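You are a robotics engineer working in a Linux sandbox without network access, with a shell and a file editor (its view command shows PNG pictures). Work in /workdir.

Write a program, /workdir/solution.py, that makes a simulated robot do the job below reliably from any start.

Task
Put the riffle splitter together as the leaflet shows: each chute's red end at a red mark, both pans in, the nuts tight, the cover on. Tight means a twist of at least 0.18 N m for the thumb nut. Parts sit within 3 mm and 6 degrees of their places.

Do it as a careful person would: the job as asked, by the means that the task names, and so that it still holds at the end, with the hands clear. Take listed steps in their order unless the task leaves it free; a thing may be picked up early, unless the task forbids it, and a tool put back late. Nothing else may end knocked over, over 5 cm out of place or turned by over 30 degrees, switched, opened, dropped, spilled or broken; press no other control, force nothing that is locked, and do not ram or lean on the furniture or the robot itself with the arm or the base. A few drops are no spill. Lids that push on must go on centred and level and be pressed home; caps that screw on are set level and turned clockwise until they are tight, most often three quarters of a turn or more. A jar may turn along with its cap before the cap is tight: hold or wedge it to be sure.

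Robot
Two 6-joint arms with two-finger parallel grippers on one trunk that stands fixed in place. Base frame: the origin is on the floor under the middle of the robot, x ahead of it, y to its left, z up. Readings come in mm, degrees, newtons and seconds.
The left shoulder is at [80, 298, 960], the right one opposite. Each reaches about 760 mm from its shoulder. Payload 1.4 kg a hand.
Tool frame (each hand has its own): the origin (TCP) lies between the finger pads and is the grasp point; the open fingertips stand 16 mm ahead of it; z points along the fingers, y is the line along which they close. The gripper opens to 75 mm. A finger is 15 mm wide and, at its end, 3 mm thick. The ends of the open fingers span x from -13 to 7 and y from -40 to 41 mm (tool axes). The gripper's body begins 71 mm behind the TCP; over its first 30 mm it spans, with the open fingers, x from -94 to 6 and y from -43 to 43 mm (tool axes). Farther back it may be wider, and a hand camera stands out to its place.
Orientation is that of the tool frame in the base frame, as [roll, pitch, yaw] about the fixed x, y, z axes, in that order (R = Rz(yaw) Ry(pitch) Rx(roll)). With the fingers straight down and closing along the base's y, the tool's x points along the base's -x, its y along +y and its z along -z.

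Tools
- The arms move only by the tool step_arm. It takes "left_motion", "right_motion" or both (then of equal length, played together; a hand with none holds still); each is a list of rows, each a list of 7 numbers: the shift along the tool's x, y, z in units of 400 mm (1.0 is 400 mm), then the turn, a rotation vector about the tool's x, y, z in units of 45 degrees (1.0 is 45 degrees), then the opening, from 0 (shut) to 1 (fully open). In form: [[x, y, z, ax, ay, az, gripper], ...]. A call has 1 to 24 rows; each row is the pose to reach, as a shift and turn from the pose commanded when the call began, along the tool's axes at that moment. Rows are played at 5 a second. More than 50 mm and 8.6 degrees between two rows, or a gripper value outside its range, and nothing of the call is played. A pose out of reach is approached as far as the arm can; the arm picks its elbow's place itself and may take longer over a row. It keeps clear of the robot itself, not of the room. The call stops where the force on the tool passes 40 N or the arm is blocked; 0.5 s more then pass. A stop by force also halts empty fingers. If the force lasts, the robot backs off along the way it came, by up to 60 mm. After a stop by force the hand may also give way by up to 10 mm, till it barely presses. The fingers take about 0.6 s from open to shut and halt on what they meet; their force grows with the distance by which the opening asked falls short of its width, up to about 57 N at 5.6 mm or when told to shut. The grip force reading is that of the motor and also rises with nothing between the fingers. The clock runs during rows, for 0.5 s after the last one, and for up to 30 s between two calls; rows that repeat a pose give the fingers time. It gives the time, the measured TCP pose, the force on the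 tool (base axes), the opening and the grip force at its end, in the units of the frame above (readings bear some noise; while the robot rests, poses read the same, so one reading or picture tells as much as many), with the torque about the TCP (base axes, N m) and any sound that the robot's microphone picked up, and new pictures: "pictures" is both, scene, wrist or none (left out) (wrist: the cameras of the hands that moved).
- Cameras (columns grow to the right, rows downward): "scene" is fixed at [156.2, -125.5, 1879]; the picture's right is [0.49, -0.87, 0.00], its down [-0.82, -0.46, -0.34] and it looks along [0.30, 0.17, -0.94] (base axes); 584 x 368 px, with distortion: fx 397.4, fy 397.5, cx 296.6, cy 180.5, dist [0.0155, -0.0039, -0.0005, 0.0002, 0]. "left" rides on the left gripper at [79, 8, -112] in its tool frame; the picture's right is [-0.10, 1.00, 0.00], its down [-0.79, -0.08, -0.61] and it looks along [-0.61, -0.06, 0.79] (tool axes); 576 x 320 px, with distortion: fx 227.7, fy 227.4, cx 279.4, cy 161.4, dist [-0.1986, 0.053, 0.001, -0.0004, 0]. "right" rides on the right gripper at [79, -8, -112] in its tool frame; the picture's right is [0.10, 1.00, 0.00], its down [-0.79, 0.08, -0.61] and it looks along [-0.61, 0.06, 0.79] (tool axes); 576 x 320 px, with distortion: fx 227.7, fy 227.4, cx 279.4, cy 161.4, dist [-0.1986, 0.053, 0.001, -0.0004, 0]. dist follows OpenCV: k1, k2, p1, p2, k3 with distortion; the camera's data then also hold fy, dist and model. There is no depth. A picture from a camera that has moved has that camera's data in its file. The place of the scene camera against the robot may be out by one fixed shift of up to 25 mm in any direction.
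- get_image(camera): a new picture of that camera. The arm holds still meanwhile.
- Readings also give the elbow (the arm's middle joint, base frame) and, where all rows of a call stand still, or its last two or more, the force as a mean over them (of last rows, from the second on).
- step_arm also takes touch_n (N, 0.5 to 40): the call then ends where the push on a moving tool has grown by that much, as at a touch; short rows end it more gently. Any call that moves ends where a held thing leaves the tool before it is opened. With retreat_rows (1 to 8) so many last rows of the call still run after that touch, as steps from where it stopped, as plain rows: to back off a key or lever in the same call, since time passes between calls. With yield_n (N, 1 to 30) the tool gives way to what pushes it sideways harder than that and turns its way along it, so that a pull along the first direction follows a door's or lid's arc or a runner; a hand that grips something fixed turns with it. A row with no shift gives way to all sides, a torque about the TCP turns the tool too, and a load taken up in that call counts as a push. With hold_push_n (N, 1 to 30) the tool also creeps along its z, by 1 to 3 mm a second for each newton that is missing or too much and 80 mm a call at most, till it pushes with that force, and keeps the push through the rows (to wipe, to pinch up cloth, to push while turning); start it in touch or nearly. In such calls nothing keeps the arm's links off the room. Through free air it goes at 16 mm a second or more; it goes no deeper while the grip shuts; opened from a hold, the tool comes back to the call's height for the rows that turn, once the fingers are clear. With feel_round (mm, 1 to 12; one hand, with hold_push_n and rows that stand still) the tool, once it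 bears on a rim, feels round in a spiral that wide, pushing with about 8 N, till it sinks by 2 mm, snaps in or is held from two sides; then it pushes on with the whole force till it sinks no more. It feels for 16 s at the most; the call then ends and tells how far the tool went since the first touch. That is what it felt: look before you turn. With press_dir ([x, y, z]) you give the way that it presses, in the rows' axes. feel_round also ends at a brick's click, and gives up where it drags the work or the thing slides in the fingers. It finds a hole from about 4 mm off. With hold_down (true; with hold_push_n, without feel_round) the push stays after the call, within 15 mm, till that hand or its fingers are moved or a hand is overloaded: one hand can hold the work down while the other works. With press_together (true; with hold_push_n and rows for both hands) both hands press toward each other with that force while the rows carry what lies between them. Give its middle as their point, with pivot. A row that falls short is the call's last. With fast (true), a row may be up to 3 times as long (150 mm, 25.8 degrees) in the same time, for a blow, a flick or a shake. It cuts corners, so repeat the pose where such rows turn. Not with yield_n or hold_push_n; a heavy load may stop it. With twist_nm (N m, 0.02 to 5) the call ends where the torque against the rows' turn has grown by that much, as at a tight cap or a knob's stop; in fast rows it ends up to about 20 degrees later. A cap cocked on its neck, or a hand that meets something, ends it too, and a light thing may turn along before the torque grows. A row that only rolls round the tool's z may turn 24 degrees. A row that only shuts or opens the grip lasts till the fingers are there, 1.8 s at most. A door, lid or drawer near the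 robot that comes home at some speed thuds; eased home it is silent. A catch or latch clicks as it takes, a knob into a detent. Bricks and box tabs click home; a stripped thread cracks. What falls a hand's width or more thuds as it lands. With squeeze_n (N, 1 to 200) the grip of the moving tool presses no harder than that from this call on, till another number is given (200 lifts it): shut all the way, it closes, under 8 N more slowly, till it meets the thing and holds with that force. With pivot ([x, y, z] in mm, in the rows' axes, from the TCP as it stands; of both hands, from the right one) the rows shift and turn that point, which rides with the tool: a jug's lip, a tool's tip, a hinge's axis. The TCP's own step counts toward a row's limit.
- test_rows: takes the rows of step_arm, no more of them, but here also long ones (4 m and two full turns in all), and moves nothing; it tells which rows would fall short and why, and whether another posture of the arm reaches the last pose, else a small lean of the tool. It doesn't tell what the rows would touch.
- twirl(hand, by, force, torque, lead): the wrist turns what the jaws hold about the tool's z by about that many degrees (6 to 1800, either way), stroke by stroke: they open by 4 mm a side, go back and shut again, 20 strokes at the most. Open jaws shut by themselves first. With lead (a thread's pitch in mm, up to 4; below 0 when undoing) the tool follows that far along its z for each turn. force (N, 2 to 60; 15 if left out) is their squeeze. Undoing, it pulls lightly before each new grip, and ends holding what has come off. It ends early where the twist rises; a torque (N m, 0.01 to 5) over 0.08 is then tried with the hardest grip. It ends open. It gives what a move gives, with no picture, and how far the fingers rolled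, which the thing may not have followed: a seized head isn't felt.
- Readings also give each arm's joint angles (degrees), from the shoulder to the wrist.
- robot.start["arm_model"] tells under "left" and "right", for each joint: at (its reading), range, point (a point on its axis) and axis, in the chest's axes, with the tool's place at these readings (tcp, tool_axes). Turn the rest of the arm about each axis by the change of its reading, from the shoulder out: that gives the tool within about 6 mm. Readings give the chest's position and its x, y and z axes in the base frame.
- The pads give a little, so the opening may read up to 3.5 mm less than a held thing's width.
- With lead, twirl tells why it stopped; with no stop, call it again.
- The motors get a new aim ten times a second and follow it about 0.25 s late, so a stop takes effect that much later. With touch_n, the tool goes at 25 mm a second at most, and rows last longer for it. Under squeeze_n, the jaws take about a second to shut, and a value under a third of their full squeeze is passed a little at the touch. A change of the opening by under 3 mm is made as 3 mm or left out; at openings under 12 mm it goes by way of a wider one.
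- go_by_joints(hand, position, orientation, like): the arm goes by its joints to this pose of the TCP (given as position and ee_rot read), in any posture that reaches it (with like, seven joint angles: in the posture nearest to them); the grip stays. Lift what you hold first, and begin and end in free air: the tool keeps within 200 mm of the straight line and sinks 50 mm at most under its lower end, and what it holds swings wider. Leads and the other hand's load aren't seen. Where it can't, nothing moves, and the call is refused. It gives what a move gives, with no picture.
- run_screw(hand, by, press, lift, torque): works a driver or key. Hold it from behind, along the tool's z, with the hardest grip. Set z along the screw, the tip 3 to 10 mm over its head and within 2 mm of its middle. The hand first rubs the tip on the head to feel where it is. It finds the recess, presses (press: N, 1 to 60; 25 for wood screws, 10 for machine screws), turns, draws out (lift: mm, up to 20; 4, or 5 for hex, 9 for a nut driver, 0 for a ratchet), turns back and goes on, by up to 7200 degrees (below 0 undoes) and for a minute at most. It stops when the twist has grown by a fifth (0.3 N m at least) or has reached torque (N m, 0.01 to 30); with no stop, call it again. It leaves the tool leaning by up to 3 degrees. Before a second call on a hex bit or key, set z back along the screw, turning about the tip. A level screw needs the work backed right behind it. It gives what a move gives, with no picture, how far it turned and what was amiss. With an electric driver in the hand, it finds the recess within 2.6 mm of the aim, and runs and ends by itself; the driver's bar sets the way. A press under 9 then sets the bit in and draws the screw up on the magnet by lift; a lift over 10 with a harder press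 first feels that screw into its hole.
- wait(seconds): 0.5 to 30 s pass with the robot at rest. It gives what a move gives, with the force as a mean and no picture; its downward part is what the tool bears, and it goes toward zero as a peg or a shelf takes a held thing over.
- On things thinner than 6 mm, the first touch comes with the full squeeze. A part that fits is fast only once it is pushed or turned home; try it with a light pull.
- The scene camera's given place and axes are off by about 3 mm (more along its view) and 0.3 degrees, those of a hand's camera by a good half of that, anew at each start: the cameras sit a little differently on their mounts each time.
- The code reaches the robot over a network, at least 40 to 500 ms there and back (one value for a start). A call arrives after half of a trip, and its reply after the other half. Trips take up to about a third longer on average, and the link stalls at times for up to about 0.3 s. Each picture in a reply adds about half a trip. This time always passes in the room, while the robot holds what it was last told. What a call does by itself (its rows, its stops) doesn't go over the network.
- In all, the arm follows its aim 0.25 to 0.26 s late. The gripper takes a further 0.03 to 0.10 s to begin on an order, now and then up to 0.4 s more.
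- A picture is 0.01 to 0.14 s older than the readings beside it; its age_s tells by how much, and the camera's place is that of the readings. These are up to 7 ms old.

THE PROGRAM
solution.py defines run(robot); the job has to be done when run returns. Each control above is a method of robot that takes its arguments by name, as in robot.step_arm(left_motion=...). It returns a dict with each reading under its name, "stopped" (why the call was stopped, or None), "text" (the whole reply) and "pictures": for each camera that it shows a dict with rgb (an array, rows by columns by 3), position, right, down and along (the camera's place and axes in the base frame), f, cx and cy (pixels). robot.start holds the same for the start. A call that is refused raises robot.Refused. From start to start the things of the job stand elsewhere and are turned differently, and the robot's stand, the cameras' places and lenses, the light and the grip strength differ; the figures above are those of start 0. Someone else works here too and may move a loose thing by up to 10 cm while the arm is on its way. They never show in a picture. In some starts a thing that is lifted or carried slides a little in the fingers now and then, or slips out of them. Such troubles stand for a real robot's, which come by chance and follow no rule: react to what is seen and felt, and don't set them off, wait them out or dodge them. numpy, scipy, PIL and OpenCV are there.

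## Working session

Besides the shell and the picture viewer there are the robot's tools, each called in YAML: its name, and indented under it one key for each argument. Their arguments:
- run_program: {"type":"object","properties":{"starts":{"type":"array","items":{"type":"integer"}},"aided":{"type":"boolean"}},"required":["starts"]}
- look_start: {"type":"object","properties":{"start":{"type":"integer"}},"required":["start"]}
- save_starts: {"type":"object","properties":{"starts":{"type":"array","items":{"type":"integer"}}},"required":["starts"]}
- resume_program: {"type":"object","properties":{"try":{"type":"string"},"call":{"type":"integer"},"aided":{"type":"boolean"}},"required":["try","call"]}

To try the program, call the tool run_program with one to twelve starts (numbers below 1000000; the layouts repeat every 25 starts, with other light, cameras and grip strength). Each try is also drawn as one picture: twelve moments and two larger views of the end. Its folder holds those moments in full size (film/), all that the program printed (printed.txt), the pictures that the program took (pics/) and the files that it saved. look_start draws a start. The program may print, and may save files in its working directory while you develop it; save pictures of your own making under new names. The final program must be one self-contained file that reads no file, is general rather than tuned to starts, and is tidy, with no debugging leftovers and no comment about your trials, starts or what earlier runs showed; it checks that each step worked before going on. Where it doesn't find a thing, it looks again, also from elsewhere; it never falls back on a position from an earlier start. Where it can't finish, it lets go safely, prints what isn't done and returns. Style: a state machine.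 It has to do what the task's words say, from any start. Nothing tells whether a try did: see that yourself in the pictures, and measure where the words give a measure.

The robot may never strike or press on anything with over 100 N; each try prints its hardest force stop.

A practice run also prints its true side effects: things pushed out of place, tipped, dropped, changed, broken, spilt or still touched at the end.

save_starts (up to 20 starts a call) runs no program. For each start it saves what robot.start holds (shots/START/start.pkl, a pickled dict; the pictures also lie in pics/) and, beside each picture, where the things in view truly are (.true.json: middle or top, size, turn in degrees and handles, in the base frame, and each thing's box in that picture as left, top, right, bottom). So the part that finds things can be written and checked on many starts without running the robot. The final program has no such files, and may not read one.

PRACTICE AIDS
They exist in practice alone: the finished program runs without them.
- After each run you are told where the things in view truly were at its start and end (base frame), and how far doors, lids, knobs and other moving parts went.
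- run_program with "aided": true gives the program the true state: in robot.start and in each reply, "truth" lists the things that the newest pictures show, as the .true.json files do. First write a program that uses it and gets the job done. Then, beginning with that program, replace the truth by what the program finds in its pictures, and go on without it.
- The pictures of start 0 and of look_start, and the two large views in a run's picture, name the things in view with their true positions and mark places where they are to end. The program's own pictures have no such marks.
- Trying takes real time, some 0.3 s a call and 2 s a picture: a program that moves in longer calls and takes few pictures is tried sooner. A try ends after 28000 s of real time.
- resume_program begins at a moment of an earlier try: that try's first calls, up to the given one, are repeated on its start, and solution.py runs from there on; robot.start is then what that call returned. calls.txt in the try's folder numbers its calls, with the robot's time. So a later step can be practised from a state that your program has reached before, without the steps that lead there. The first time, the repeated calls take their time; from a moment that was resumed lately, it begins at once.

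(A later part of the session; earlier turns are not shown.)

```bash
cd /workdir; ls; ls src; wc -l src/*.py; cat solution.py; cat dev.py devlog.py
```

```text
__pycache__
ba0.py
bundle.py
dev.py
devinit.py
devlog.py
explib.py
f1.py
f2.py
f3.py
f4.py
k0.py
k1.py
k2.py
lg.sh
obs.py
old_hands.py
pics
runs
shots
show.py
solution.py
src
start0
t1.py
t10.py
t11.py
t12.py
t13.py
t14.py
t15.py
t16.py
t17.py
t18.py
t19.py
t2.py
t20.py
t3.py
t4.py
t5.py
t6.py
t7.py
t8.py
t9.py
tmp
vis0.py
zoom.py
a_geo.py
b_shape.py
c_parts.py
d_kin.py
e_view.py
f_belief.py
f_find.py
g_grips.py
h_arm.py
i_plan.py
j_eyes.py
  112 src/a_geo.py
  154 src/b_shape.py
  139 src/c_parts.py
   54 src/d_kin.py
   99 src/e_view.py
  245 src/f_belief.py
  163 src/f_find.py
   51 src/g_grips.py
  298 src/h_arm.py
  195 src/i_plan.py
  121 src/j_eyes.py
 1631 total
exec(open('/workdir/dev.py').read()); exec(open('/workdir/devlog.py').read())
def run(robot):
    robot=ROB[0]=Logged(robot); E=Eyes(robot)
    try:
        E.survey(); note('MISSING',E.missing())
        E.wary(True)
        for arm in E.arms: E.sweep(arm,SIDE_VIEWS[2:])
    except Trouble as e: note('TROUBLE',e)
    note('END',E.missing()); dump_state(E)
import os; os.environ["OPENBLAS_NUM_THREADS"]="1"
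import glob, pickle, sys, time, json, os
for _f in sorted(glob.glob('/workdir/src/*.py')): exec(compile(open(_f).read(), _f, 'exec'))
np.set_printoptions(precision=2, suppress=True, linewidth=200)
def cam_of(pic):
    T=np.eye(4); T[:3,:3]=Rotation.from_matrix(np.array([pic['right'],pic['down'],pic['along']]).T).as_matrix(); T[:3,3]=pic['position']; return T
def tool_of(rep,side):
    T=np.eye(4); T[:3,:3]=Rotation.from_euler('xyz',rep[side+'_ee_rot'],degrees=True).as_matrix(); T[:3,3]=rep[side+'_position']; return T
SIGN=dict(left=1,right=-1)
def qof(r,side): return joints_for(SIGN[side],tool_of(r,side))
def new_belief(r0):
    B=Belief(740.)
    for side in SIGN:
        Limb(B,SIGN[side],inv(tool_of(r0,side))@cam_of(r0['pictures'][side]))
    return B
def draw(B,view,limb,found=None,sc=2,parts=None):
    im=cv2.resize((255*(view.rgb/255)**.75).clip(0,255).astype(np.uint8),None,fx=sc,fy=sc,interpolation=cv2.INTER_CUBIC)
    cam=limb.camera()[0]
    def dot(p,c,r=1.0): cv2.circle(im,tuple(np.round(((p+.5)*sc-.5)*16).astype(int)),int(16*r),c,-1,cv2.LINE_AA,4)
    if found is None:
        for part in parts or B.parts:
            pts,n,k=part.edges(view,cam)
            for p in view.project(apply(inv(cam)@part.where(),pts)): dot(p,(0,255,0))
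    for part,pts,n,goals,w,sig in found or []:
        px=view.project(apply(inv(cam)@part.where(),pts)); m=np.sum((goals-px)*n,1)
        for p,g,ww,mm in zip(px,goals,w,m):
            dot(p,(0,255,0) if ww>0 and abs(mm)<1 else (255,255,0) if ww>0 else (255,0,255))
    return im
KIND={'splitter frame':'frame','chute':'chute','catch pan':'pan','hopper':'hopper','dust cover':'cover','thumb nut':'nut'}
def truth_parts(start):
    out={}
    for f in glob.glob(f'/workdir/shots/{start%25}/pics/*.true.json'):
        for t in json.load(open(f))['things']:
            if t['name'] in KIND: out[(KIND[t['name']],*t['centre'][:2])]=t['yaw']
    return [(k,flat(x,y,0,(yaw+90 if k=='chute' else wrap(yaw+90,180)))) for (k,x,y),yaw in out.items()]
def ortho(v,T,pose,xs,ys,z,res):
    X,Y=np.meshgrid(np.arange(xs[1],xs[0],-res),np.arange(ys[1],ys[0],-res),indexing='ij')
    P=apply(inv(T)@pose,np.c_[X.ravel(),Y.ravel(),np.full(X.size,z)]); px=v.project(P).reshape(*X.shape,2)
    im=cv2.remap(v.rgb.astype(np.float32),px.astype(np.float32),None,cv2.INTER_CUBIC)
    return (255*(im.clip(0,255)/255)**.75).astype(np.uint8)
def grid(im,xs,ys,res,step=10):
    im=im.copy()
    for x in range(int(np.ceil(xs[0]/step))*step,int(xs[1])+1,step):
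        r=int(round((xs[1]-x)/res)); cv2.line(im,(0,r),(12,r),(0,255,0),1); cv2.putText(im,str(x),(14,r+4),0,.4,(0,255,0),1)
        for y in range(int(np.ceil(ys[0]/step))*step,int(ys[1])+1,step): cv2.circle(im,(int(round((ys[1]-y)/res)),r),1,(0,255,0),-1)
    for y in range(int(np.ceil(ys[0]/step))*step,int(ys[1])+1,step):
        c=int(round((ys[1]-y)/res)); cv2.putText(im,str(y),(c-12,im.shape[0]-4),0,.4,(0,255,0),1)
    return im
ROOM=pickle.load(open('/workdir/tmp/room.pkl','rb'))
def room_of(st):
    r=ROOM[st%25]; F=[T for k,T in truth_parts(st) if k=='frame'][0]
    w=Shape(2000); w.box((r['back'],r['back']+100),(-900,900),(0,900),NOTHING,False); w.box((0,900),(r['right']-100,r['right']),(0,900),NOTHING,False)
    return w, flat(r['leaf'] or r['back']-140,F[1,3],0,0)
def load_pic(f):
    from PIL import Image
    p=json.load(open(f[:-4]+'.json')); p['rgb']=np.array(Image.open(f).convert('RGB')); p.setdefault('f',p.get('fx')); return p
PAL=np.array([(0,0,0),(40,80,255),(190,190,190),(0,255,0),(130,80,30),(255,0,0)],np.uint8)
def mount_of(st,side):
    r0=pickle.load(open(f'/workdir/shots/{st%25}/start.pkl','rb')); return inv(tool_of(r0,side))@cam_of(r0['pictures'][side])
# dev-only: a robot wrapper that logs, and overlays of every observation
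class Logged:
    def __init__(self, robot):
        self.r=robot; self.start=robot.start; self.Refused=robot.Refused; self.n=0; self.t=0; self.clock=robot.start['clock']; self.last=robot.start
        self.tape=open('tape.pkl','wb'); pickle.dump(dict(robot.start),self.tape)
    def __getattr__(self, name):
        f=getattr(self.r,name)
        def call(**k):
            t=time.time(); rep=f(**k); self.t+=time.time()-t; self.n+=1; self.clock=rep.get('clock',self.clock); self.last=rep
            pickle.dump({a:(b if a!='pictures' or not b else {c:{**p,'rgb':None} for c,p in b.items()}) for a,b in rep.items() if a!='truth'},self.tape); self.tape.flush()
            if rep.get('stopped'): note('STOPPED',rep['stopped'][:90])
            for key in rep:
                if key not in self.start and key not in ('stopped','text','pictures') and 'mean' not in key: note('KEY',key,str(rep[key])[:90])
            return rep
        return call
LOG=open(os.environ.get('DEVLOG','log.txt'),'w'); ROB=[None]; SHOT=[0]; T0=time.time(); OBS=os.environ.get('DEVOBS','obs')
def note(*a):
    print(f'[{ROB[0].n} {ROB[0].clock:.0f}s {time.time()-T0:.0f}r]' if ROB[0] else '',*[np.round(x,2) if isinstance(x,(np.ndarray,float)) else x for x in a],file=LOG,flush=True)
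def snap(B,view,limb,found,tag=''):
    os.makedirs(OBS,exist_ok=True); SHOT[0]+=1
    im=draw(B,view,limb,found)[::-1,::-1,::-1].copy(); cv2.putText(im,f'{SHOT[0]} {tag}',(5,25),0,.8,(0,255,255),2)
    cv2.imwrite(f'{OBS}/{SHOT[0]:03d}.jpg',im,[1,85])
    note('pic',SHOT[0],tag,' '.join(f'{p.kind[:2]}:{p.shown}/{p.match:.2f}' for p,*_ in found))
def which_start():
    return int(os.getcwd().split('start')[-1].split('_')[0])
def dump_state(E,name='state.pkl'):
    pickle.dump(dict(parts=[(p.kind,p.where()) for p in E.belief.parts],bench=(E.bench.pose,E.bench.half),errors=[a.errors for a in E.arms],height=E.belief.height,label=E.label_votes),open(name,'wb'))
```

```bash
cd /workdir; cat src/a_geo.py src/b_shape.py src/c_parts.py src/d_kin.py
```

```text
from collections import Counter, defaultdict, namedtuple
from itertools import islice, product, takewhile

import cv2
import numpy as np
from scipy.linalg import block_diag
from scipy.ndimage import gaussian_filter1d
from scipy.sparse.csgraph import dijkstra
from scipy.spatial.transform import Rotation

# ---------------------------------------------------------------- geometry
# Lengths are in mm, angles in degrees; a pose is a 4 x 4 matrix.

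EX, EY, EZ = np.eye(3)


def unit(v):
    v = np.asarray(v, float)
    return v / np.maximum(np.linalg.norm(v, axis=-1, keepdims=True), 1e-9)


def shift(x=0.0, y=0.0, z=0.0):
    T = np.eye(4)
    T[:3, 3] = x, y, z
    return T


def turn(vector):
    T = np.eye(4)
    T[:3, :3] = cv2.Rodrigues(np.radians(np.asarray(vector, float)))[0]
    return T


def rx(angle):
    return turn(EX * angle)


def ry(angle):
    return turn(EY * angle)


def rz(angle):
    return turn(EZ * angle)


def inv(T):
    U = np.eye(4)
    U[:3, :3] = T[:3, :3].T
    U[:3, 3] = -T[:3, :3].T @ T[:3, 3]
    return U


def apply(T, points):
    return np.asarray(points, float) @ T[:3, :3].T + T[:3, 3]


def rotvec(T):
    return Rotation.from_matrix(T[:3, :3]).as_rotvec(degrees=True)


def nudge(T, d):
    """T shifted by d[:3] and turned about its own origin by d[3:], both along the outer axes."""
    U = turn(d[3:]) @ T
    U[:3, 3] = T[:3, 3] + d[:3]
    return U


def gap(A, B):
    """The nudge that takes A to B."""
    return np.r_[B[:3, 3] - A[:3, 3], rotvec(B @ inv(A))]


def yaw_of(T):
    return float(np.degrees(np.arctan2(T[1, 0] - T[0, 1], T[0, 0] + T[1, 1])))


def tilt_of(T):
    return float(np.degrees(np.arccos(np.clip(T[2, 2], -1, 1))))


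def wrap(angle, period=360.0):
    return (angle + period / 2) % period - period / 2


def flat(x, y, z, yaw):
    return shift(x, y, z) @ rz(yaw)


def skew(v):
    return np.array([[0, -v[2], v[1]], [v[2], 0, -v[0]], [-v[1], v[0], 0.0]])


def lever(source, target):
    """Matrix that re-expresses a nudge about the point source as one about the point target."""
    M = np.eye(6)
    M[:3, 3:] = -skew(np.asarray(target) - source) * np.radians(1)
    return M


def spread(*sigmas):
    return np.diag(np.square(np.array(sigmas, float)))


def about(T, cov):
    """Covariance along a part's own axes of a small motion that is given at the pose T on that part."""
    M = block_diag(T[:3, :3], T[:3, :3])
    M = lever(T[:3, 3], np.zeros(3)) @ M
    return M @ cov @ M.T


def corners_of(xs, ys, zs):
    return np.array([(x, y, z) for x in xs for y in ys for z in zs], float)

# ---------------------------------------------------------------- shapes

NOTHING, BLUE, STEEL, BLACK, BENCH, RED = range(6)      # materials
HUE, REDNESS, DARK, RIDGE = range(4)                    # what marks an edge in a picture
FACES = ((0, 3, 2, 1), (4, 5, 6, 7), (0, 1, 5, 4), (1, 2, 6, 5), (2, 3, 7, 6), (3, 0, 4, 7))
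PLANES = 10
LOWER = 'lower'                                         # an outline without the top edges


class Shape:
    """Convex solids, and the edges and bright rims on them that a camera can follow."""

    def __init__(self, grain=9):
        self.grain = grain
        self.planes = np.zeros((0, PLANES, 4))
        self.materials = np.zeros(0, int)
        self.edges, self.rims, self.rods = [], [], []
        self.skin = np.zeros((0, 3))

    def _solid(self, planes, material, skin):
        planes = planes + planes[:1] * (PLANES - len(planes))
        self.planes = np.concatenate([self.planes, [planes]])
        self.materials = np.append(self.materials, material)
        self.skin = np.vstack([self.skin, skin])
        self.low, self.high = self.skin.min(0), self.skin.max(0)
        self.middle = (self.low + self.high) / 2
        self.radius = np.linalg.norm(self.skin - self.middle, axis=1).max() + 1

    def block(self, corners, material, outline=True):
        """A solid with two four-cornered ends."""
        c = np.array(corners, float)
        planes, skin, sides = [], [], {}
        for face in FACES:
            p = c[list(face)]
            n = unit(np.cross(p[2] - p[0], p[3] - p[1]))
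            n = n * np.sign(n @ (p.mean(0) - c.mean(0)))
            planes.append([*n, (p @ n).max()])
            u, v = np.meshgrid(*[np.linspace(0, 1, int(np.linalg.norm(p[k] - p[0]) / self.grain) + 2) for k in (1, 3)])
            u, v = u.reshape(-1, 1), v.reshape(-1, 1)
            skin.append((1 - v) * ((1 - u) * p[0] + u * p[1]) + v * ((1 - u) * p[3] + u * p[2]))
            for i, j in zip(face, face[1:] + face[:1]):
                sides.setdefault((min(i, j), max(i, j)), []).append(n)
        self._solid(planes, material, np.unique(np.vstack(skin).round(1), axis=0))
        if outline:
            self.edges += [(c[i], c[j], n[0], n[1], material) for (i, j), n in sides.items()
                           if outline != LOWER or i < 4]

    def box(self, xs, ys, zs, material, outline=True):
        ring = ((0, 0), (1, 0), (1, 1), (0, 1))
        self.block([(xs[i], ys[j], z) for z in zs for i, j in ring], material, outline)

    def rod(self, a, b, radius, material, outline=True):
        a, b = np.array(a, float), np.array(b, float)
        w = unit(b - a)
        u = unit(np.cross(w, EX if abs(w[0]) < 0.9 else EY))
        ring = [np.cos(t) * u + np.sin(t) * np.cross(w, u) for t in np.arange(8) * np.pi / 4]
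        planes = [[*n, n @ a + radius * 0.97] for n in ring] + [[*w, w @ b], [*-w, -w @ a]]
        stops = np.linspace(a, b, int(np.linalg.norm(b - a) / self.grain) + 2)
        self._solid(planes, material, np.vstack([stops + radius * n for n in ring]))
        if outline:
            self.rods.append((a, b, radius, material))

    def tub(self, bottom, top, zs, wall, outline):
        """Four walls that lean outward; bottom and top are the outer half sizes."""
        ring = ((-1, -1), (1, -1), (1, 1), (-1, 1))
        for s, t in zip(ring, ring[1:] + ring[:1]):
            self.block([(k[0] * (size[0] - inset), k[1] * (size[1] - inset), z)
                        for size, z in zip((bottom, top), zs)
                        for k, inset in ((s, 0), (t, 0), (t, wall), (s, wall))], STEEL, outline)

    def rim(self, a, b):
        """The bright top of a thin wall."""
        self.rims.append((np.array(a, float), np.array(b, float), np.cross(np.subtract(b, a), EZ), EZ, RIDGE))

    def rims_round(self, x, y, z):
        for k in (1, -1):
            self.rim((k * x, 4 - y, z), (k * x, y - 4, z))
            self.rim((4 - x, k * y, z), (x - 4, k * y, z))

    def mark(self, a, b, out, face):
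        """The border of a red patch on a face."""
        self.rims.append((np.array(a, float), np.array(b, float), out, face, REDNESS))

    def outline(self, eye, spacing):
        """Points of the outline seen from eye, each with its tangent, outward way, material and fixed kind."""
        rows = []

        def line(a, b, out, material, kind=-1):
            length = np.linalg.norm(b - a)
            count = max(1, round(length / spacing))
            points = a + np.outer((np.arange(count) + 0.5) / count, b - a)
            rows.append(np.hstack([points, np.tile([*(b - a) / length, *out, material, kind], (count, 1))]))

        for a, b, n, m, material in self.edges:
            if (n @ (eye - a) > 0) != (m @ (eye - a) > 0):
                line(a, b, n + m, material)
        for a, b, out, face, kind in self.rims:
            if face @ unit(eye - a) > 0.15:
                line(a, b, unit(out), STEEL, kind)
        for a, b, radius, material in self.rods:
            w = unit(b - a)
            toward = eye - a - w * (w @ (eye - a))
            u = unit(toward)
            v = np.cross(w, u)
            graze = np.arccos(min(radius / np.linalg.norm(toward), 1))
            for t in (graze, -graze):
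                n = np.cos(t) * u + np.sin(t) * v
                line(a + radius * n, b + radius * n, n, material)
            count = max(3, round(np.pi * radius / spacing * 1.5))
            for end, way in ((a, -w), (b, w)):
                arc = (-graze, graze) if way @ (eye - end) < 0 else (graze, 2 * np.pi - graze)
                for t in np.linspace(*arc, count + 2)[1:-1]:
                    n = np.cos(t) * u + np.sin(t) * v
                    rows.append([[*(end + radius * n), *np.cross(w, n), *(n + way), material, -1]])
        rows = np.vstack(rows)
        return rows[:, :3], rows[:, 3:6], rows[:, 6:9], rows[:, 9].astype(int), rows[:, 10].astype(int)

    def cast(self, eye, rays):
        """Distance to the first solid along each ray, and its material."""
        normals = self.planes[..., :3].astype(np.float32)
        room = (self.planes[..., 3] - self.planes[..., :3] @ eye).astype(np.float32)
        rate = np.einsum('spk,rk->psr', normals, rays.astype(np.float32), optimize=True)
        t = room.T[..., None] / np.where(np.abs(rate) < 1e-7, np.float32(1e-7), rate)
        enter = np.where(rate < -1e-7, t, -np.inf).max(0)
        leave = np.where(rate < -1e-7, np.inf, t).min(0)
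        enter[(enter > leave) | (enter < 0)] = np.inf
        distance = enter.min(0)
        return distance, np.where(np.isfinite(distance), self.materials[enter.argmin(0)], NOTHING)

    def distance(self, points):
        """How far each point is at least from the solids; negative inside."""
        over = np.einsum('spk,rk->psr', self.planes[..., :3], points, optimize=True)
        return (over - self.planes[..., 3].T[..., None]).max(0).min(0)


def clearance(movers, obstacles, enough=30.0):
    """Least distance, up to enough, from placed shapes to the bench and to other placed shapes."""
    for a, A in movers:
        enough = min(enough, (a.skin @ A[2, :3]).min() + A[2, 3])
        middle = apply(A, a.middle)
        for b, B in obstacles:
            inside = (middle - B[:3, 3]) @ B[:3, :3]
            if np.linalg.norm(inside - inside.clip(b.low, b.high)) > a.radius + enough:
                continue
            local = inv(B) @ A
            for points, solid in ((apply(local, a.skin), b), (apply(inv(local), b.skin), a)):
                points = points[((points > solid.low - enough) & (points < solid.high + enough)).all(1)]
                if len(points):
                    enough = min(enough, solid.distance(points).min())
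            if enough < -3:
                return enough
    return enough


# ---------------------------------------------------------------- the parts
# Each part has its origin in the middle of its underside, z up. The frame, the pans, the hopper and
# the cover are long in y; a chute is long in x, with its red end toward +x.

COUNTS = dict(hopper=1, cover=1, pan=2, chute=10, nut=2)
PLATE_TOP, RIM_TOP, SLOT_FLOOR, RAIL_TOP, SHELF_TOP, STUD_TOP = 7.4, 15.5, 62.0, 92.5, 113.3, 131.0
SLOT_PITCH, BAY_X, STUD_Y = 18.03, 61.2, 128.3
LABEL = (-72, 112, PLATE_TOP)
CHUTE_END, PAN_END = 26.0, 87.0                   # half lengths
NUT_SEAT, NUT_LOOSE, COVER_SEAT = 117.4, 123.3, 151.3


def frame_shape():
    s = Shape()
    s.box((-100, 100), (-142, 142), (6.6, PLATE_TOP), BLUE)
    s.box((-30, 30), (-89.2, 89.2), (SLOT_FLOOR - 1, SLOT_FLOOR), STEEL)
    for k in (1, -1):
        s.box((-29.3, 29.3), (k * 89.2, k * 94.4), (PLATE_TOP, SHELF_TOP), BLUE)
        s.box((-15.9, 15.9), (k * 94.4, k * 142.3), (SHELF_TOP - 7, SHELF_TOP), BLUE)
        s.box((k * 93, k * 97), (-93, 93), (PLATE_TOP, RIM_TOP), BLUE)
        s.box((-93, 93), (k * 89, k * 93), (PLATE_TOP, RIM_TOP), BLUE, False)
        s.rod((0, k * STUD_Y, SHELF_TOP), (0, k * STUD_Y, STUD_TOP), 3.3, STEEL)
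        s.rod((0, k * STUD_Y, 8), (0, k * STUD_Y, 107), 5, STEEL, False)
        inner, outer, low = k * 27, k * 29.1, 86.2
        s.box((inner, outer), (-89.2, 89.2), (low, RAIL_TOP), STEEL, False)
        for y in k * SLOT_PITCH * np.arange(4.5, -4, -2):
            for end in (1, -1):
                s.mark((inner, y + end * 5.8, RAIL_TOP), (outer, y + end * 5.8, RAIL_TOP), end * EY, EZ)
                s.mark((outer, y + end * 5.8, low), (outer, y + end * 5.8, RAIL_TOP), end * EY, k * EX)
            s.mark((inner, y - 4, RAIL_TOP), (inner, y + 4, RAIL_TOP), -k * EX, EZ)
            s.mark((outer, y - 4, low), (outer, y + 4, low), -EZ, k * EX)
    for y in SLOT_PITCH * np.arange(-4, 5):
        s.box((-27, 27), (y - .8, y + .8), (SLOT_FLOOR, 92), STEEL, False)
        s.rim((-24, y, 92), (24, y, 92))
    return s


def chute_shape():
    s = Shape()
    s.box((-25.9, 25.9), (-7.3, 7.3), (0, 50), STEEL, LOWER)
    s.box((18.5, 26), (-5.75, 5.75), (42.5, 50.1), RED, False)
    for k in (1, -1):
        s.rim((-24, k * 6.45, 50), (16, k * 6.45, 50))
        s.mark((19, k * 5.75, 50), (25.5, k * 5.75, 50), k * EY, EZ)
    s.mark((18.5, -4.5, 50), (18.5, 4.5, 50), -EX, EZ)
    s.mark((25.8, -4.5, 50), (25.8, 4.5, 50), EX, EZ)
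    s.rim((-25.1, -4.5, 50), (-25.1, 4.5, 50))
    return s


def pan_shape():
    s = Shape()
    s.tub((26.5, 85.8), (29.6, PAN_END), (0, 42), 1.2, LOWER)
    s.box((-26.5, 26.5), (-85.8, 85.8), (0, 1), STEEL, False)
    s.rims_round(29, 86.4, 42)
    return s


def hopper_shape():
    s = Shape()
    s.tub((26.3, 94), (46.1, 94.2), (0, 37.5), 2, LOWER)
    s.tub((46.1, 94.2), (46.1, 94.2), (37.5, 46), 2, False)
    for k in (1, -1):
        s.box((-15.5, 15.5), (k * 94, k * 142), (0, 3.8), STEEL)
    s.rims_round(45.1, 93.2, 46)
    return s


def cover_shape():
    s = Shape()
    s.box((-47, 47), (-95, 95), (9, 9.5), STEEL)
    s.rod((0, 0, 20.4), (0, 0, 33), 12.4, BLACK)
    s.rod((0, 0, 9.5), (0, 0, 20.4), 6, BLACK, False)
    s.box((-42, 42), (-90, 90), (0, 9), STEEL, False)
    return s


def nut_shape():
    s = Shape()
    s.rod((0, 0, 6), (0, 0, 16), 13, BLACK)
    s.rod((0, 0, 0), (0, 0, 6), 7, BLACK, False)
    return s


def leaflet_shape():
    """The leaflet leans back; its origin is the middle of its foot."""
    s = Shape(60)
    s.block([(x, y, z) for z, near in ((0, 0), (280, 101)) for x, y in ((near, -210), (110, -210), (110, 210), (near, 210))],
            STEEL, False)
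    s.edges.append((np.array([0., -205, 0]), np.array([0., 205, 0]), -EX, -EZ, STEEL))
    for y in (210., -210.):
        s.edges.append((np.array([0, y, 0]), np.array([29, y, 80]), -EX, np.sign(y) * EY, STEEL))
    return s


SHAPES = dict(frame=frame_shape(), chute=chute_shape(), pan=pan_shape(), hopper=hopper_shape(), cover=cover_shape(),
              nut=nut_shape(), leaflet=leaflet_shape())


def finger_corners(width, side):
    """Corners of a finger's hull in the tool frame."""
    steps = ((16, -3, 3), (-10, -27, 7.6), (-40, -55, 19.6), (-55, -94, 25), (-71, -94, 25))
    return np.array([(x, side * (width / 2 + y), z) for z, back, thick in steps for x in (6, back) for y in (0, thick)])


def finger_shape(side):
    s = Shape(7)
    steps = ((16, -8, 3), (-12.5, -29, 7.3), (-40, -55, 18.7), (-58, -94, 20))
    rings = [[(6.5, 0, z), (back, 0, z), (back, side * thick, z), (6.5, side * thick, z)] for z, back, thick in steps]
    for lower, upper in zip(rings, rings[1:]):
        s.block(lower + upper, BLACK, False)
    return s


def palm_shape():
    """The gripper's body and the wrist, with some room to spare."""
    s = Shape(14)
    s.box((-97, 8), (-45, 45), (-104, -53), BLACK, False)
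    s.rod((-44, 0, -104), (-44, 0, -205), 38, BLACK, False)
    return s


def camera_shape(sign):
    s = Shape(12)
    s.box((69, 105), (9 * sign - 18, 9 * sign + 18), (-140, -102), BLACK, False)
    s.rod((-10, 0, -122), (72, 0, -122), 11, BLACK, False)
    return s


FINGERS = {side: finger_shape(side) for side in (1, -1)}
CAMERAS = {sign: camera_shape(sign) for sign in (1, -1)}
PALM = palm_shape()


def hand_pieces(sign, tool, width):
    return ([(FINGERS[side], tool @ shift(y=side * width / 2)) for side in (1, -1)]
            + [(PALM, tool), (CAMERAS[sign], tool)])

# ---------------------------------------------------------------- kinematics

LIMITS = np.array([[-148, 173], [-88, 118], [27, 175], [-88, 88], [2, 178], [-118, 118]], float)
UPPER_ARM, FOREARM, FOREARM_RISE, WRIST_DROP = 264.0, 245.0, 60.0, 74.0
WRIST_TO_TCP = np.array([44.0, 0, 166.3])
DOWN = np.diag([-1.0, 1, -1, 1])      # fingers down, camera toward the robot


def chain(sign, q):
    """Tool pose in the base frame, and each joint's axis and a point on it; sign is 1 left and -1 right."""
    angles = np.radians([-sign * q[0], q[1], q[2] - 90, q[3] - 90, sign * (q[4] - 90), sign * q[5]])
    links = ((60, 300 * sign, 960), (20, 0, 0), (0, 0, UPPER_ARM), (FOREARM, 0, FOREARM_RISE), (0, 0, -WRIST_DROP), (0, 0, 0))
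    T, axes, points = np.eye(4), np.zeros((6, 3)), np.zeros((6, 3))
    for j, (axis, way) in enumerate(zip((2, 1, 1, 1, 0, 2), (-sign, 1, 1, 1, sign, sign))):
        T[:3, 3] += T[:3, :3] @ links[j]
        axes[j], points[j] = way * T[:3, axis], T[:3, 3]
        u, v, c, s = (axis + 1) % 3, (axis + 2) % 3, np.cos(angles[j]), np.sin(angles[j])
        T[:3, u], T[:3, v] = c * T[:3, u] + s * T[:3, v], c * T[:3, v] - s * T[:3, u]
    return T @ DOWN @ shift(*WRIST_TO_TCP), axes, points


def joints_for(sign, T):
    """Joint angles for a tool pose in the base frame, or for a stack of them; NaN beyond the arm's length."""
    x, y, z = np.moveaxis(T[..., :3, 3] - T[..., :3, :3] @ WRIST_TO_TCP - [60, 300 * sign, 960], -1, 0)
    heading = np.arctan2(y, x)
    c, s, R = np.cos(heading)[..., None], np.sin(heading)[..., None], (T @ DOWN)[..., :3, :3]
    ahead, left = c * R[..., 0, :] + s * R[..., 1, :], c * R[..., 1, :] - s * R[..., 0, :]
    pitch, roll = np.arctan2(ahead[..., 2], R[..., 2, 2]), np.arctan2(left[..., 0], left[..., 1])
    side = np.arcsin(np.clip(-left[..., 2], -1, 1))
    out, up = np.hypot(x, y) - 20 + WRIST_DROP * np.sin(pitch), z + WRIST_DROP * np.cos(pitch)
    fore = np.hypot(FOREARM, FOREARM_RISE)
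    cosine = (out ** 2 + up ** 2 - UPPER_ARM ** 2 - fore ** 2) / (2 * UPPER_ARM * fore)
    bend = np.arccos(np.where(np.abs(cosine) > 1, np.nan, cosine))
    shoulder = np.arctan2(out, up) - np.arctan2(fore * np.sin(bend), UPPER_ARM + fore * cosine)
    elbow = bend + np.arctan2(FOREARM_RISE, FOREARM)
    return np.degrees(np.stack([-sign * heading, shoulder, elbow, pitch + np.pi - shoulder - elbow,
                                np.pi / 2 + sign * side, sign * roll], -1))


def joint_room(q):
    """Degrees left to the nearest joint limit; those to a straight elbow count a third."""
    return np.nan_to_num(np.minimum((q - LIMITS[:, 0]) / (1, 1, 3, 1, 1, 1), LIMITS[:, 1] - q).min(-1), nan=-99)


def twists(axes, points):
    """Columns (shift of the origin, turn) per degree about each axis."""
    return np.vstack([np.cross(points, axes).T * np.radians(1), axes.T])


def body_twists(T):
    """Twists of the shifts along, and turns about, a pose's own axes."""
    return np.hstack([np.vstack([T[:3, :3], np.zeros((3, 3))]), twists(T[:3, :3].T, np.tile(T[:3, 3], (3, 1)))])
```

```bash
cd /workdir; cat src/e_view.py src/f_belief.py
```

```text
# ---------------------------------------------------------------- pictures

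GAMMA = 2.2
MIXES = np.array([[-1, 0, 1], [1, -1.3, .3], [-.8, -.2, 0], [.1, .45, .45]], np.float32)
BLUR_BIAS = np.array([.17, .65, -.48, 0])           # pixels by which blur moves each kind of edge outward
BLUENESS = np.array([0, 3, 2, 0, 1, 0])               # order of the materials in hue; 0 where it is not certain
COLOUR = np.array([NOTHING, BLUE, STEEL, STEEL, BENCH, RED])     # black and steel are both grey


class View:
    """A picture with its lens and colours; for a hand camera also which pixels the hand leaves free."""

    def __init__(self, picture, mount=None, width=0.0):
        self.lens = np.array([[picture['f'], 0, picture['cx']], [0, picture.get('fy', picture['f']), picture['cy']],
                              [0, 0, 1]])
        self.dist = np.array(picture.get('dist', np.zeros(5)), float)
        rgb = picture['rgb'].astype(np.float32)
        self.size = rgb.shape[1::-1]
        if mount is None:
            hand = np.zeros(rgb.shape[:2], np.uint8)
            grey = np.median(rgb[rgb.min(2) > np.percentile(rgb.min(2), 75)], axis=0)
        else:
            fingers = self.covered(mount, finger_corners(width, 1)) | self.covered(mount, finger_corners(width, -1))
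            hand = fingers | self.covered(mount, corners_of((-94, 6), (-43, 43), (-58, -100)))
            grey = rgb[cv2.erode(fingers, np.ones((11, 11), np.uint8)) > 0].mean(0)
        self.rgb = rgb = rgb * (grey.mean() / grey)
        self.free = cv2.distanceTransform(1 - hand, cv2.DIST_L2, 3)
        self.light = cv2.GaussianBlur(100 * (rgb / 100) ** GAMMA, (0, 0), 0.5)
        self.materials = self.classify()

    def classify(self):
        """The material that each pixel looks like; paper and walls pass for steel."""
        r, g, b = cv2.split(cv2.GaussianBlur(self.rgb, (0, 0), 0.7))
        total = r + g + b + 15
        warm, red = (r - b) / total, (r - np.maximum(g, b)) / total
        brown = (warm > 0.1) & (red > 0.04) & (self.free > 3)
        bench_warm, bench_total = (np.median(a[brown]) if brown.any() else 0.0 for a in (warm, total))
        bench = (warm > 0.62 * bench_warm) & (red > 0.02) & (r - b > 0.42 * bench_warm * bench_total)
        tests = [self.free < 2.5, red > 0.2, warm < -0.13, bench, total < 0.7 * bench_total]
        return np.select(tests, [NOTHING, RED, BLUE, BENCH, BLACK], STEEL).astype(np.uint8)

    def covered(self, mount, corners):
        """The pixels behind a convex piece of the hand."""
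        seen = apply(inv(mount), np.linspace(corners[:, None], corners[None], 6).reshape(-1, 3))
        pixels = self.project(seen[seen[:, 2] > 0.4 * np.linalg.norm(seen, axis=1)])
        return cv2.fillConvexPoly(np.zeros(self.size[::-1], np.uint8), cv2.convexHull(pixels.round().astype(np.int32)), 1)

    def project(self, points):
        xy = points[:, :2] / np.maximum(points[:, 2:], 1e-3)
        x, y = xy.T
        k1, k2, p1, p2, k3 = self.dist
        r = x * x + y * y
        bent = xy * (1 + r * (k1 + r * (k2 + r * k3)))[:, None]
        bent += np.c_[2 * p1 * x * y + p2 * (r + 2 * x * x), p1 * (r + 2 * y * y) + 2 * p2 * x * y]
        return bent * np.diag(self.lens)[:2] + self.lens[:2, 2]

    def slopes(self, points):
        """Pixels per mm along the camera's axes."""
        return np.stack([(self.project(points + 0.1 * e) - self.project(points)) / 0.1 for e in np.eye(3)], -1)

    def rays(self, pixels):
        xy = cv2.undistortPointsIter(np.asarray(pixels, float).reshape(-1, 1, 2), self.lens, self.dist, None, None,
                                     (cv2.TERM_CRITERIA_COUNT, 20, 0)).reshape(-1, 2)
        return unit(np.c_[xy, np.ones(len(xy))])

    def sample(self, image, pixels):
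        return cv2.remap(image, pixels.astype(np.float32), None, cv2.INTER_LINEAR, borderMode=cv2.BORDER_REPLICATE)

    def material_at(self, pixels):
        return cv2.remap(self.materials, pixels.astype(np.float32), None, cv2.INTER_NEAREST)

    def open_at(self, pixels):
        """Whether pixels lie in the picture and clear of the hand."""
        inside = ((pixels > 2) & (pixels < np.array(self.size) - 3)).all(-1)
        return inside & (self.sample(self.free, np.clip(pixels, -1, 1e4).reshape(len(pixels), -1, 2))
                         .reshape(inside.shape) > 2.5)

    def find_edges(self, pixels, normals, kinds, sigma, masked=True):
        """Offset along each normal, and strength, of the edge of that kind which is both strong and near."""
        reach = np.ceil(2.5 * sigma.max())
        steps = np.arange(-reach - 3, reach + 3.1, 0.5)
        grid = pixels[:, None] + (steps + BLUR_BIAS[kinds, None])[..., None] * normals[:, None]
        along = normals[:, None, ::-1] * [1, -1]
        colours = sum(self.sample(self.light, grid + k * along) for k in (-2, -0.7, 0.7, 2)) / 4
        level = (gaussian_filter1d(colours.mean(-1), 4, axis=1) + 10) * 1.76
        signal = np.einsum('nsc,nc->ns', colours, MIXES[kinds])
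        soft = gaussian_filter1d(signal, 0.8, axis=1)
        ridge = np.minimum(gaussian_filter1d(signal, 1.6, axis=1, order=2) * -12,
                           3 * (soft - np.maximum(np.roll(soft, 4, 1), np.roll(soft, -4, 1))))
        response = np.where(kinds[:, None] == RIDGE, ridge, gaussian_filter1d(signal, 1.4, axis=1, order=1) * -6) / level
        if masked:
            response *= self.open_at(grid)
        offsets, left, middle, right = steps[6:-6], response[:, 5:-7], response[:, 6:-6], response[:, 7:-5]
        score = np.where((middle >= left) & (middle > right), np.sqrt(middle.clip(0, 0.6)), 0)
        at = (score * np.exp(-0.5 * (offsets / sigma[:, None]) ** 2)).argmax(1)
        a, b, c, s = (v[np.arange(len(at)), at] for v in (left, middle, right, score))
        return offsets[at] + 0.25 * (a - c) / np.minimum(a - 2 * b + c, -1e-6) * (s > 0), b * (s > 0)


# ---------------------------------------------------------------- what is known, and how well
# One Kalman filter holds the bench's height, each arm's hidden errors and the pose of each part.
# Its coordinates are those of the base frame, but with z = 0 on the bench top.

BENCH_HEIGHT = 740.0                  # first guess
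OFFSETS, DRIFT, MOUNT = slice(0, 6), slice(6, 12), slice(12, 18)
DRIFT_SIGMA = np.array([.2, .25, .3, .3, .3, .3])
BACKLASH = np.array([.15, .05, .05, .05, .11, .11])


class Limb:
    """The hidden errors of one arm and its camera."""

    def __init__(self, belief, sign, mount):
        self.belief, self.sign, self.given_mount = belief, sign, mount
        self.errors = np.zeros(18)
        self.index = belief.grow(spread(*[2.5] * 6, *DRIFT_SIGMA, 1.3, 1.3, 2.8, .2, .2, .2))
        self.q, self.slack = np.zeros(6), np.zeros(6)
        belief.limbs.append(self)

    def read(self, q, heading):
        """Takes in new joint readings, reached in the directions of heading."""
        keep = np.exp(-np.linalg.norm(q - self.q) / 30)
        self.slack = np.clip(self.slack - heading * np.abs(q - self.q), -BACKLASH, BACKLASH)
        self.q = q
        self.errors[DRIFT] *= keep
        self.belief.loosen(self.index[DRIFT], spread(*DRIFT_SIGMA) * (1 - keep ** 2), keep)

    def hidden(self):
        """True joint angles less their readings."""
        return self.errors[OFFSETS] + self.errors[DRIFT] + self.slack

    def mount(self):
        return self.given_mount @ shift(*self.errors[MOUNT][:3]) @ turn(self.errors[MOUNT][3:])

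    def where(self, q=None):
        return shift(z=-self.belief.height) @ chain(self.sign, (self.q if q is None else q) + self.hidden())[0]

    def joints(self, pose):
        """The readings at which the tool truly has this pose."""
        return joints_for(self.sign, shift(z=self.belief.height) @ pose) - self.hidden()

    def placed(self):
        """The tool's pose, and its twist for each entry of the state."""
        T, axes, points = chain(self.sign, self.q + self.hidden())
        rates = np.zeros((6, len(self.belief.cov)))
        rates[2, 0] = -1
        rates[:, self.index[OFFSETS]] = rates[:, self.index[DRIFT]] = twists(axes, points - self.belief.height * EZ)
        return shift(z=-self.belief.height) @ T, rates

    def camera(self):
        T, rates = self.placed()
        T = T @ self.mount()
        rates[:, self.index[MOUNT]] = body_twists(T)
        return T, rates


def image_normals(view, local, points, tangents, outs):
    """Pixels of edge points, their outward normals in the picture, and how squarely each edge is seen."""
    seen = apply(local, points)
    pixels = view.project(seen)
    along = view.project(seen + tangents @ local[:3, :3].T) - pixels
    normals = unit(along[:, ::-1] * [1, -1])
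    outward = np.sum((view.project(seen + outs @ local[:3, :3].T) - pixels) * normals, 1)
    return pixels, np.where(outward[:, None] < 0, -normals, normals), np.linalg.norm(along, axis=1) * seen[:, 2] / view.lens[0, 0]


class Part:
    """A part with its pose on its holder: the bench (None), a limb or another part."""
    masked = True

    def __init__(self, belief, kind, pose, cov, holder=None):
        self.belief, self.kind, self.shape = belief, kind, SHAPES.get(kind)
        self.holder, self.pose = holder, pose
        self.index = belief.grow(cov) if cov is not None else None
        self.match = self.shown = 0
        self.seat = None

    def where(self):
        return self.holder.where() @ self.pose if self.holder else self.pose

    def placed(self):
        T, rates = self.holder.placed() if self.holder else (np.eye(4), np.zeros((6, len(self.belief.cov))))
        T = T @ self.pose
        if self.index is not None:
            rates[:, self.index] = body_twists(T)
        return T, rates

    def put(self, holder, where, cov):
        self.holder, self.pose = holder, inv(holder.where()) @ where if holder else where
        self.belief.loosen(self.index, cov, 0)

    def edges(self, view, camera):
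        """The edge points that the camera sees: their places on the part, normals in the picture and kinds."""
        local = inv(camera) @ self.where()
        eye = inv(local)[:3, 3]
        points, tangents, outs, materials, kinds = self.shape.outline(eye, np.clip(np.linalg.norm(eye) / 40, 3, 9))
        pixels, normals, square = image_normals(view, local, points, tangents, outs)
        keep = (apply(local, points)[:, 2] > 30) & view.open_at(pixels) & (square > 0.2)
        points, pixels, normals, materials, kinds = (a[keep] for a in (points, pixels, normals, materials, kinds))
        if not len(points):
            return points, normals, kinds
        seen = apply(local, points)
        rays = np.vstack([unit(seen), view.rays(pixels + 2.2 * normals), view.rays(pixels - 1.2 * normals)])
        depth, material = (a.reshape(3, -1) for a in self.belief.cast(camera, rays, self.belief.parts))
        far, border = np.linalg.norm(seen, axis=1), kinds < 0
        kinds = np.where(border, np.where(materials == BLACK, DARK, HUE), kinds)
        plain = (material[1] != materials) & (material[2] == materials) & ((kinds == DARK) | (BLUENESS[material[1]] > 0))
        keep = (depth[0] > far - 3) & (depth[1] > far - 12) & (plain | ~border)
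        flip = (kinds == HUE) & (BLUENESS[materials] < BLUENESS[material[1]])
        return points[keep], np.where(flip[:, None], -normals, normals)[keep], kinds[keep]

    def support(self, view, camera):
        """For each colour that the part brings into the picture, the share of its pixels that do show it."""
        seen = apply(inv(camera) @ self.where(), self.shape.skin)
        pixels = view.project(seen[seen[:, 2] > 0.5 * np.linalg.norm(seen, axis=1)]).clip(0, view.size)
        if len(pixels) < len(seen) / 3:
            return {}
        pixels = np.stack(np.meshgrid(*np.linspace(pixels.min(0), pixels.max(0), 44).T), -1)
        shown, area = view.material_at(pixels).ravel(), np.prod(pixels[1, 1] - pixels[0, 0])
        rays, others = view.rays(pixels), [part for part in self.belief.parts if part is not self]
        (behind, plain), (depth, own) = (self.belief.cast(camera, rays, parts) for parts in (others, [self]))
        counts = (depth < behind) & (shown != NOTHING) & (plain != NOTHING) & (COLOUR[own] != COLOUR[plain])
        chosen = {colour: counts & (COLOUR[own] == colour) for colour in (BLUE, STEEL, RED)}
        return {colour: float(np.mean(COLOUR[shown[these]] == colour)) for colour, these in chosen.items()
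                if these.sum() * area > (14 if colour == RED else 60)}


class Fingers(Part):
    """The open fingers' outline, which tells how the camera sits on the hand."""
    masked = False

    def __init__(self, limb, width):
        super().__init__(limb.belief, 'fingers', np.eye(4), None, limb)
        lines = (((6, 2.9, 12), (6, 6.65, -9), 1), ((6, 9.2, -17), (6, 17.9, -38), 1), ((-15.2, 0, 8), (-36.6, 0, -25), -1))
        self.lines = np.array([[(point + width / 2 * EY) * flip, unit(np.subtract(b, a)) * flip, out * EY * flip]
                               for a, b, out in lines for point in np.linspace(a, b, 9) for flip in (1, np.array([1, -1, 1]))])

    def edges(self, view, camera):
        normals = image_normals(view, inv(camera) @ self.where(), *self.lines.transpose(1, 0, 2))[1]
        return self.lines[:, 0], normals, np.full(len(normals), DARK)


class Belief:
    def __init__(self, height):
        self.height, self.cov = height, spread(20)
        self.limbs, self.parts, self.walls = [], [], []

    def grow(self, cov):
        old = len(self.cov)
        self.cov = block_diag(self.cov, cov)
        return np.arange(old, len(self.cov))

    def loosen(self, index, cov, keep=1.0):
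        self.cov[index] *= keep
        self.cov[:, index] *= keep
        self.cov[np.ix_(index, index)] += cov

    def add(self, kind, pose, cov):
        self.parts.append(Part(self, kind, pose, cov))
        return self.parts[-1]

    def save(self):
        return (self.height, [limb.errors.copy() for limb in self.limbs], [(part, part.pose) for part in self.parts],
                self.cov.copy())

    def restore(self, saved, change=None):
        self.height, self.cov, self.parts = saved[0], saved[3].copy(), [part for part, _ in saved[2]]
        change = np.zeros(len(self.cov)) if change is None else change
        self.height += change[0]
        for limb, errors in zip(self.limbs, saved[1]):
            limb.errors = errors + change[limb.index]
        for part, pose in saved[2]:
            part.pose = pose @ shift(*change[part.index[:3]]) @ turn(change[part.index[3:]])

    def cast(self, camera, rays, parts):
        """Depth and material along rays of the camera, with these parts on the bench."""
        down = -rays @ camera[2, :3]
        depth = np.where(down > 0.05, camera[2, 3] / np.maximum(down, 0.05) + 2, np.inf)
        material = np.where(down > 0.05, BENCH, NOTHING)
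        for part in parts:
            local = inv(camera) @ part.where()
            near = np.flatnonzero(np.linalg.norm(np.cross(rays, apply(local, part.shape.middle)), axis=1) < part.shape.radius)
            if len(near):
                d, m = part.shape.cast(inv(local)[:3, 3], rays[near] @ local[:3, :3])
                front = d < depth[near]
                depth[near[front]], material[near[front]] = d[front], m[front]
        return depth, material

    @staticmethod
    def rows(view, camera, part, points, normals):
        """Where points of a part fall in the picture, and how their shifts along normals depend on the state."""
        pose, rates = part.placed()
        world = apply(pose, points)
        seen = apply(inv(camera[0]), world)
        pull = np.einsum('ni,nij->nj', normals, view.slopes(seen)) @ camera[0][:3, :3].T
        return view.project(seen), np.c_[pull, np.cross(world, pull) * np.radians(1)], rates - camera[1]

    def align(self, view, limb, frame):
        """Brings the frame's blue roughly onto the blue of a picture, from farther off than its edges would be found."""
        pixels = np.stack(np.meshgrid(*[np.arange(0., size, 4) for size in view.size]), -1)
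        blue = cv2.copyMakeBorder(np.float32([0, 1, -1, -1, -1, 0])[view.material_at(pixels)], *[25] * 4, cv2.BORDER_CONSTANT)
        for _ in range(2):
            camera = limb.camera()
            drawn = self.cast(camera[0], view.rays(pixels), [frame])[1].reshape(pixels.shape[:2]) == BLUE
            scores = cv2.matchTemplate(blue, drawn.astype(np.float32), cv2.TM_CCORR)
            miss = 4.0 * (np.array(cv2.minMaxLoc(scores)[3]) - 25)
            _, rows, rates = self.rows(view, camera, frame, np.tile([-30, 0, 20], (2, 1)), np.eye(2))
            rows = rows @ rates
            gain = self.cov @ rows.T @ np.linalg.inv(rows @ self.cov @ rows.T + spread(2, 2))
            self.restore(self.save(), gain @ miss)

    def observe(self, view, limb, parts, rounds=5):
        """Fits the state to the edges of these parts in one picture; each part notes how well it matched."""
        saved, prior = self.save(), self.cov.copy()
        change, cov = np.zeros(len(prior)), prior
        for step in range(rounds):
            found, camera = [], limb.camera()
            for part in parts:
                points, normals, kinds = part.edges(view, camera[0])
                part.shown, part.match = len(points), 0.0
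                if len(points) < 4:
                    continue
                pixels, rows, rates = self.rows(view, camera, part, points, normals)
                wide, tight = (np.sqrt(np.sum(rows @ (rates @ c @ rates.T) * rows, 1).clip(0)) for c in (prior, cov))
                sigma = np.maximum(np.minimum(wide, 14) * 0.5 ** step, 2 * tight.clip(0.5, 7))
                offset, strength = view.find_edges(pixels, normals, kinds, sigma, part.masked)
                weight = np.clip(strength / 0.25, 0, 1) ** 2 * (strength > 0.06)
                part.match = float(np.mean((strength > 0.08) & (np.abs(offset) < 1.5)))
                found.append((part, points, normals, pixels + offset[:, None] * normals, weight, sigma))
            for _ in range(3):
                info, drive, camera = np.zeros_like(prior), np.zeros(len(prior)), limb.camera()
                for part, points, normals, goals, weight, sigma in found:
                    pixels, rows, rates = self.rows(view, camera, part, points, normals)
                    miss = np.sum((goals - pixels) * normals, 1)
                    w = weight / (1 + (miss / (0.8 * sigma)) ** 2) ** 2 / (1.0 + (0.5 * sigma) ** 2)
                    info += rates.T @ (rows.T * w @ rows) @ rates
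                    drive += rates.T @ (rows.T @ (w * miss))
                cov = np.linalg.solve(np.eye(len(prior)) + prior @ info, prior)
                change = cov @ (drive + info @ change)
                self.restore(saved, change)
        self.cov = (cov + cov.T) / 2
        return found
```

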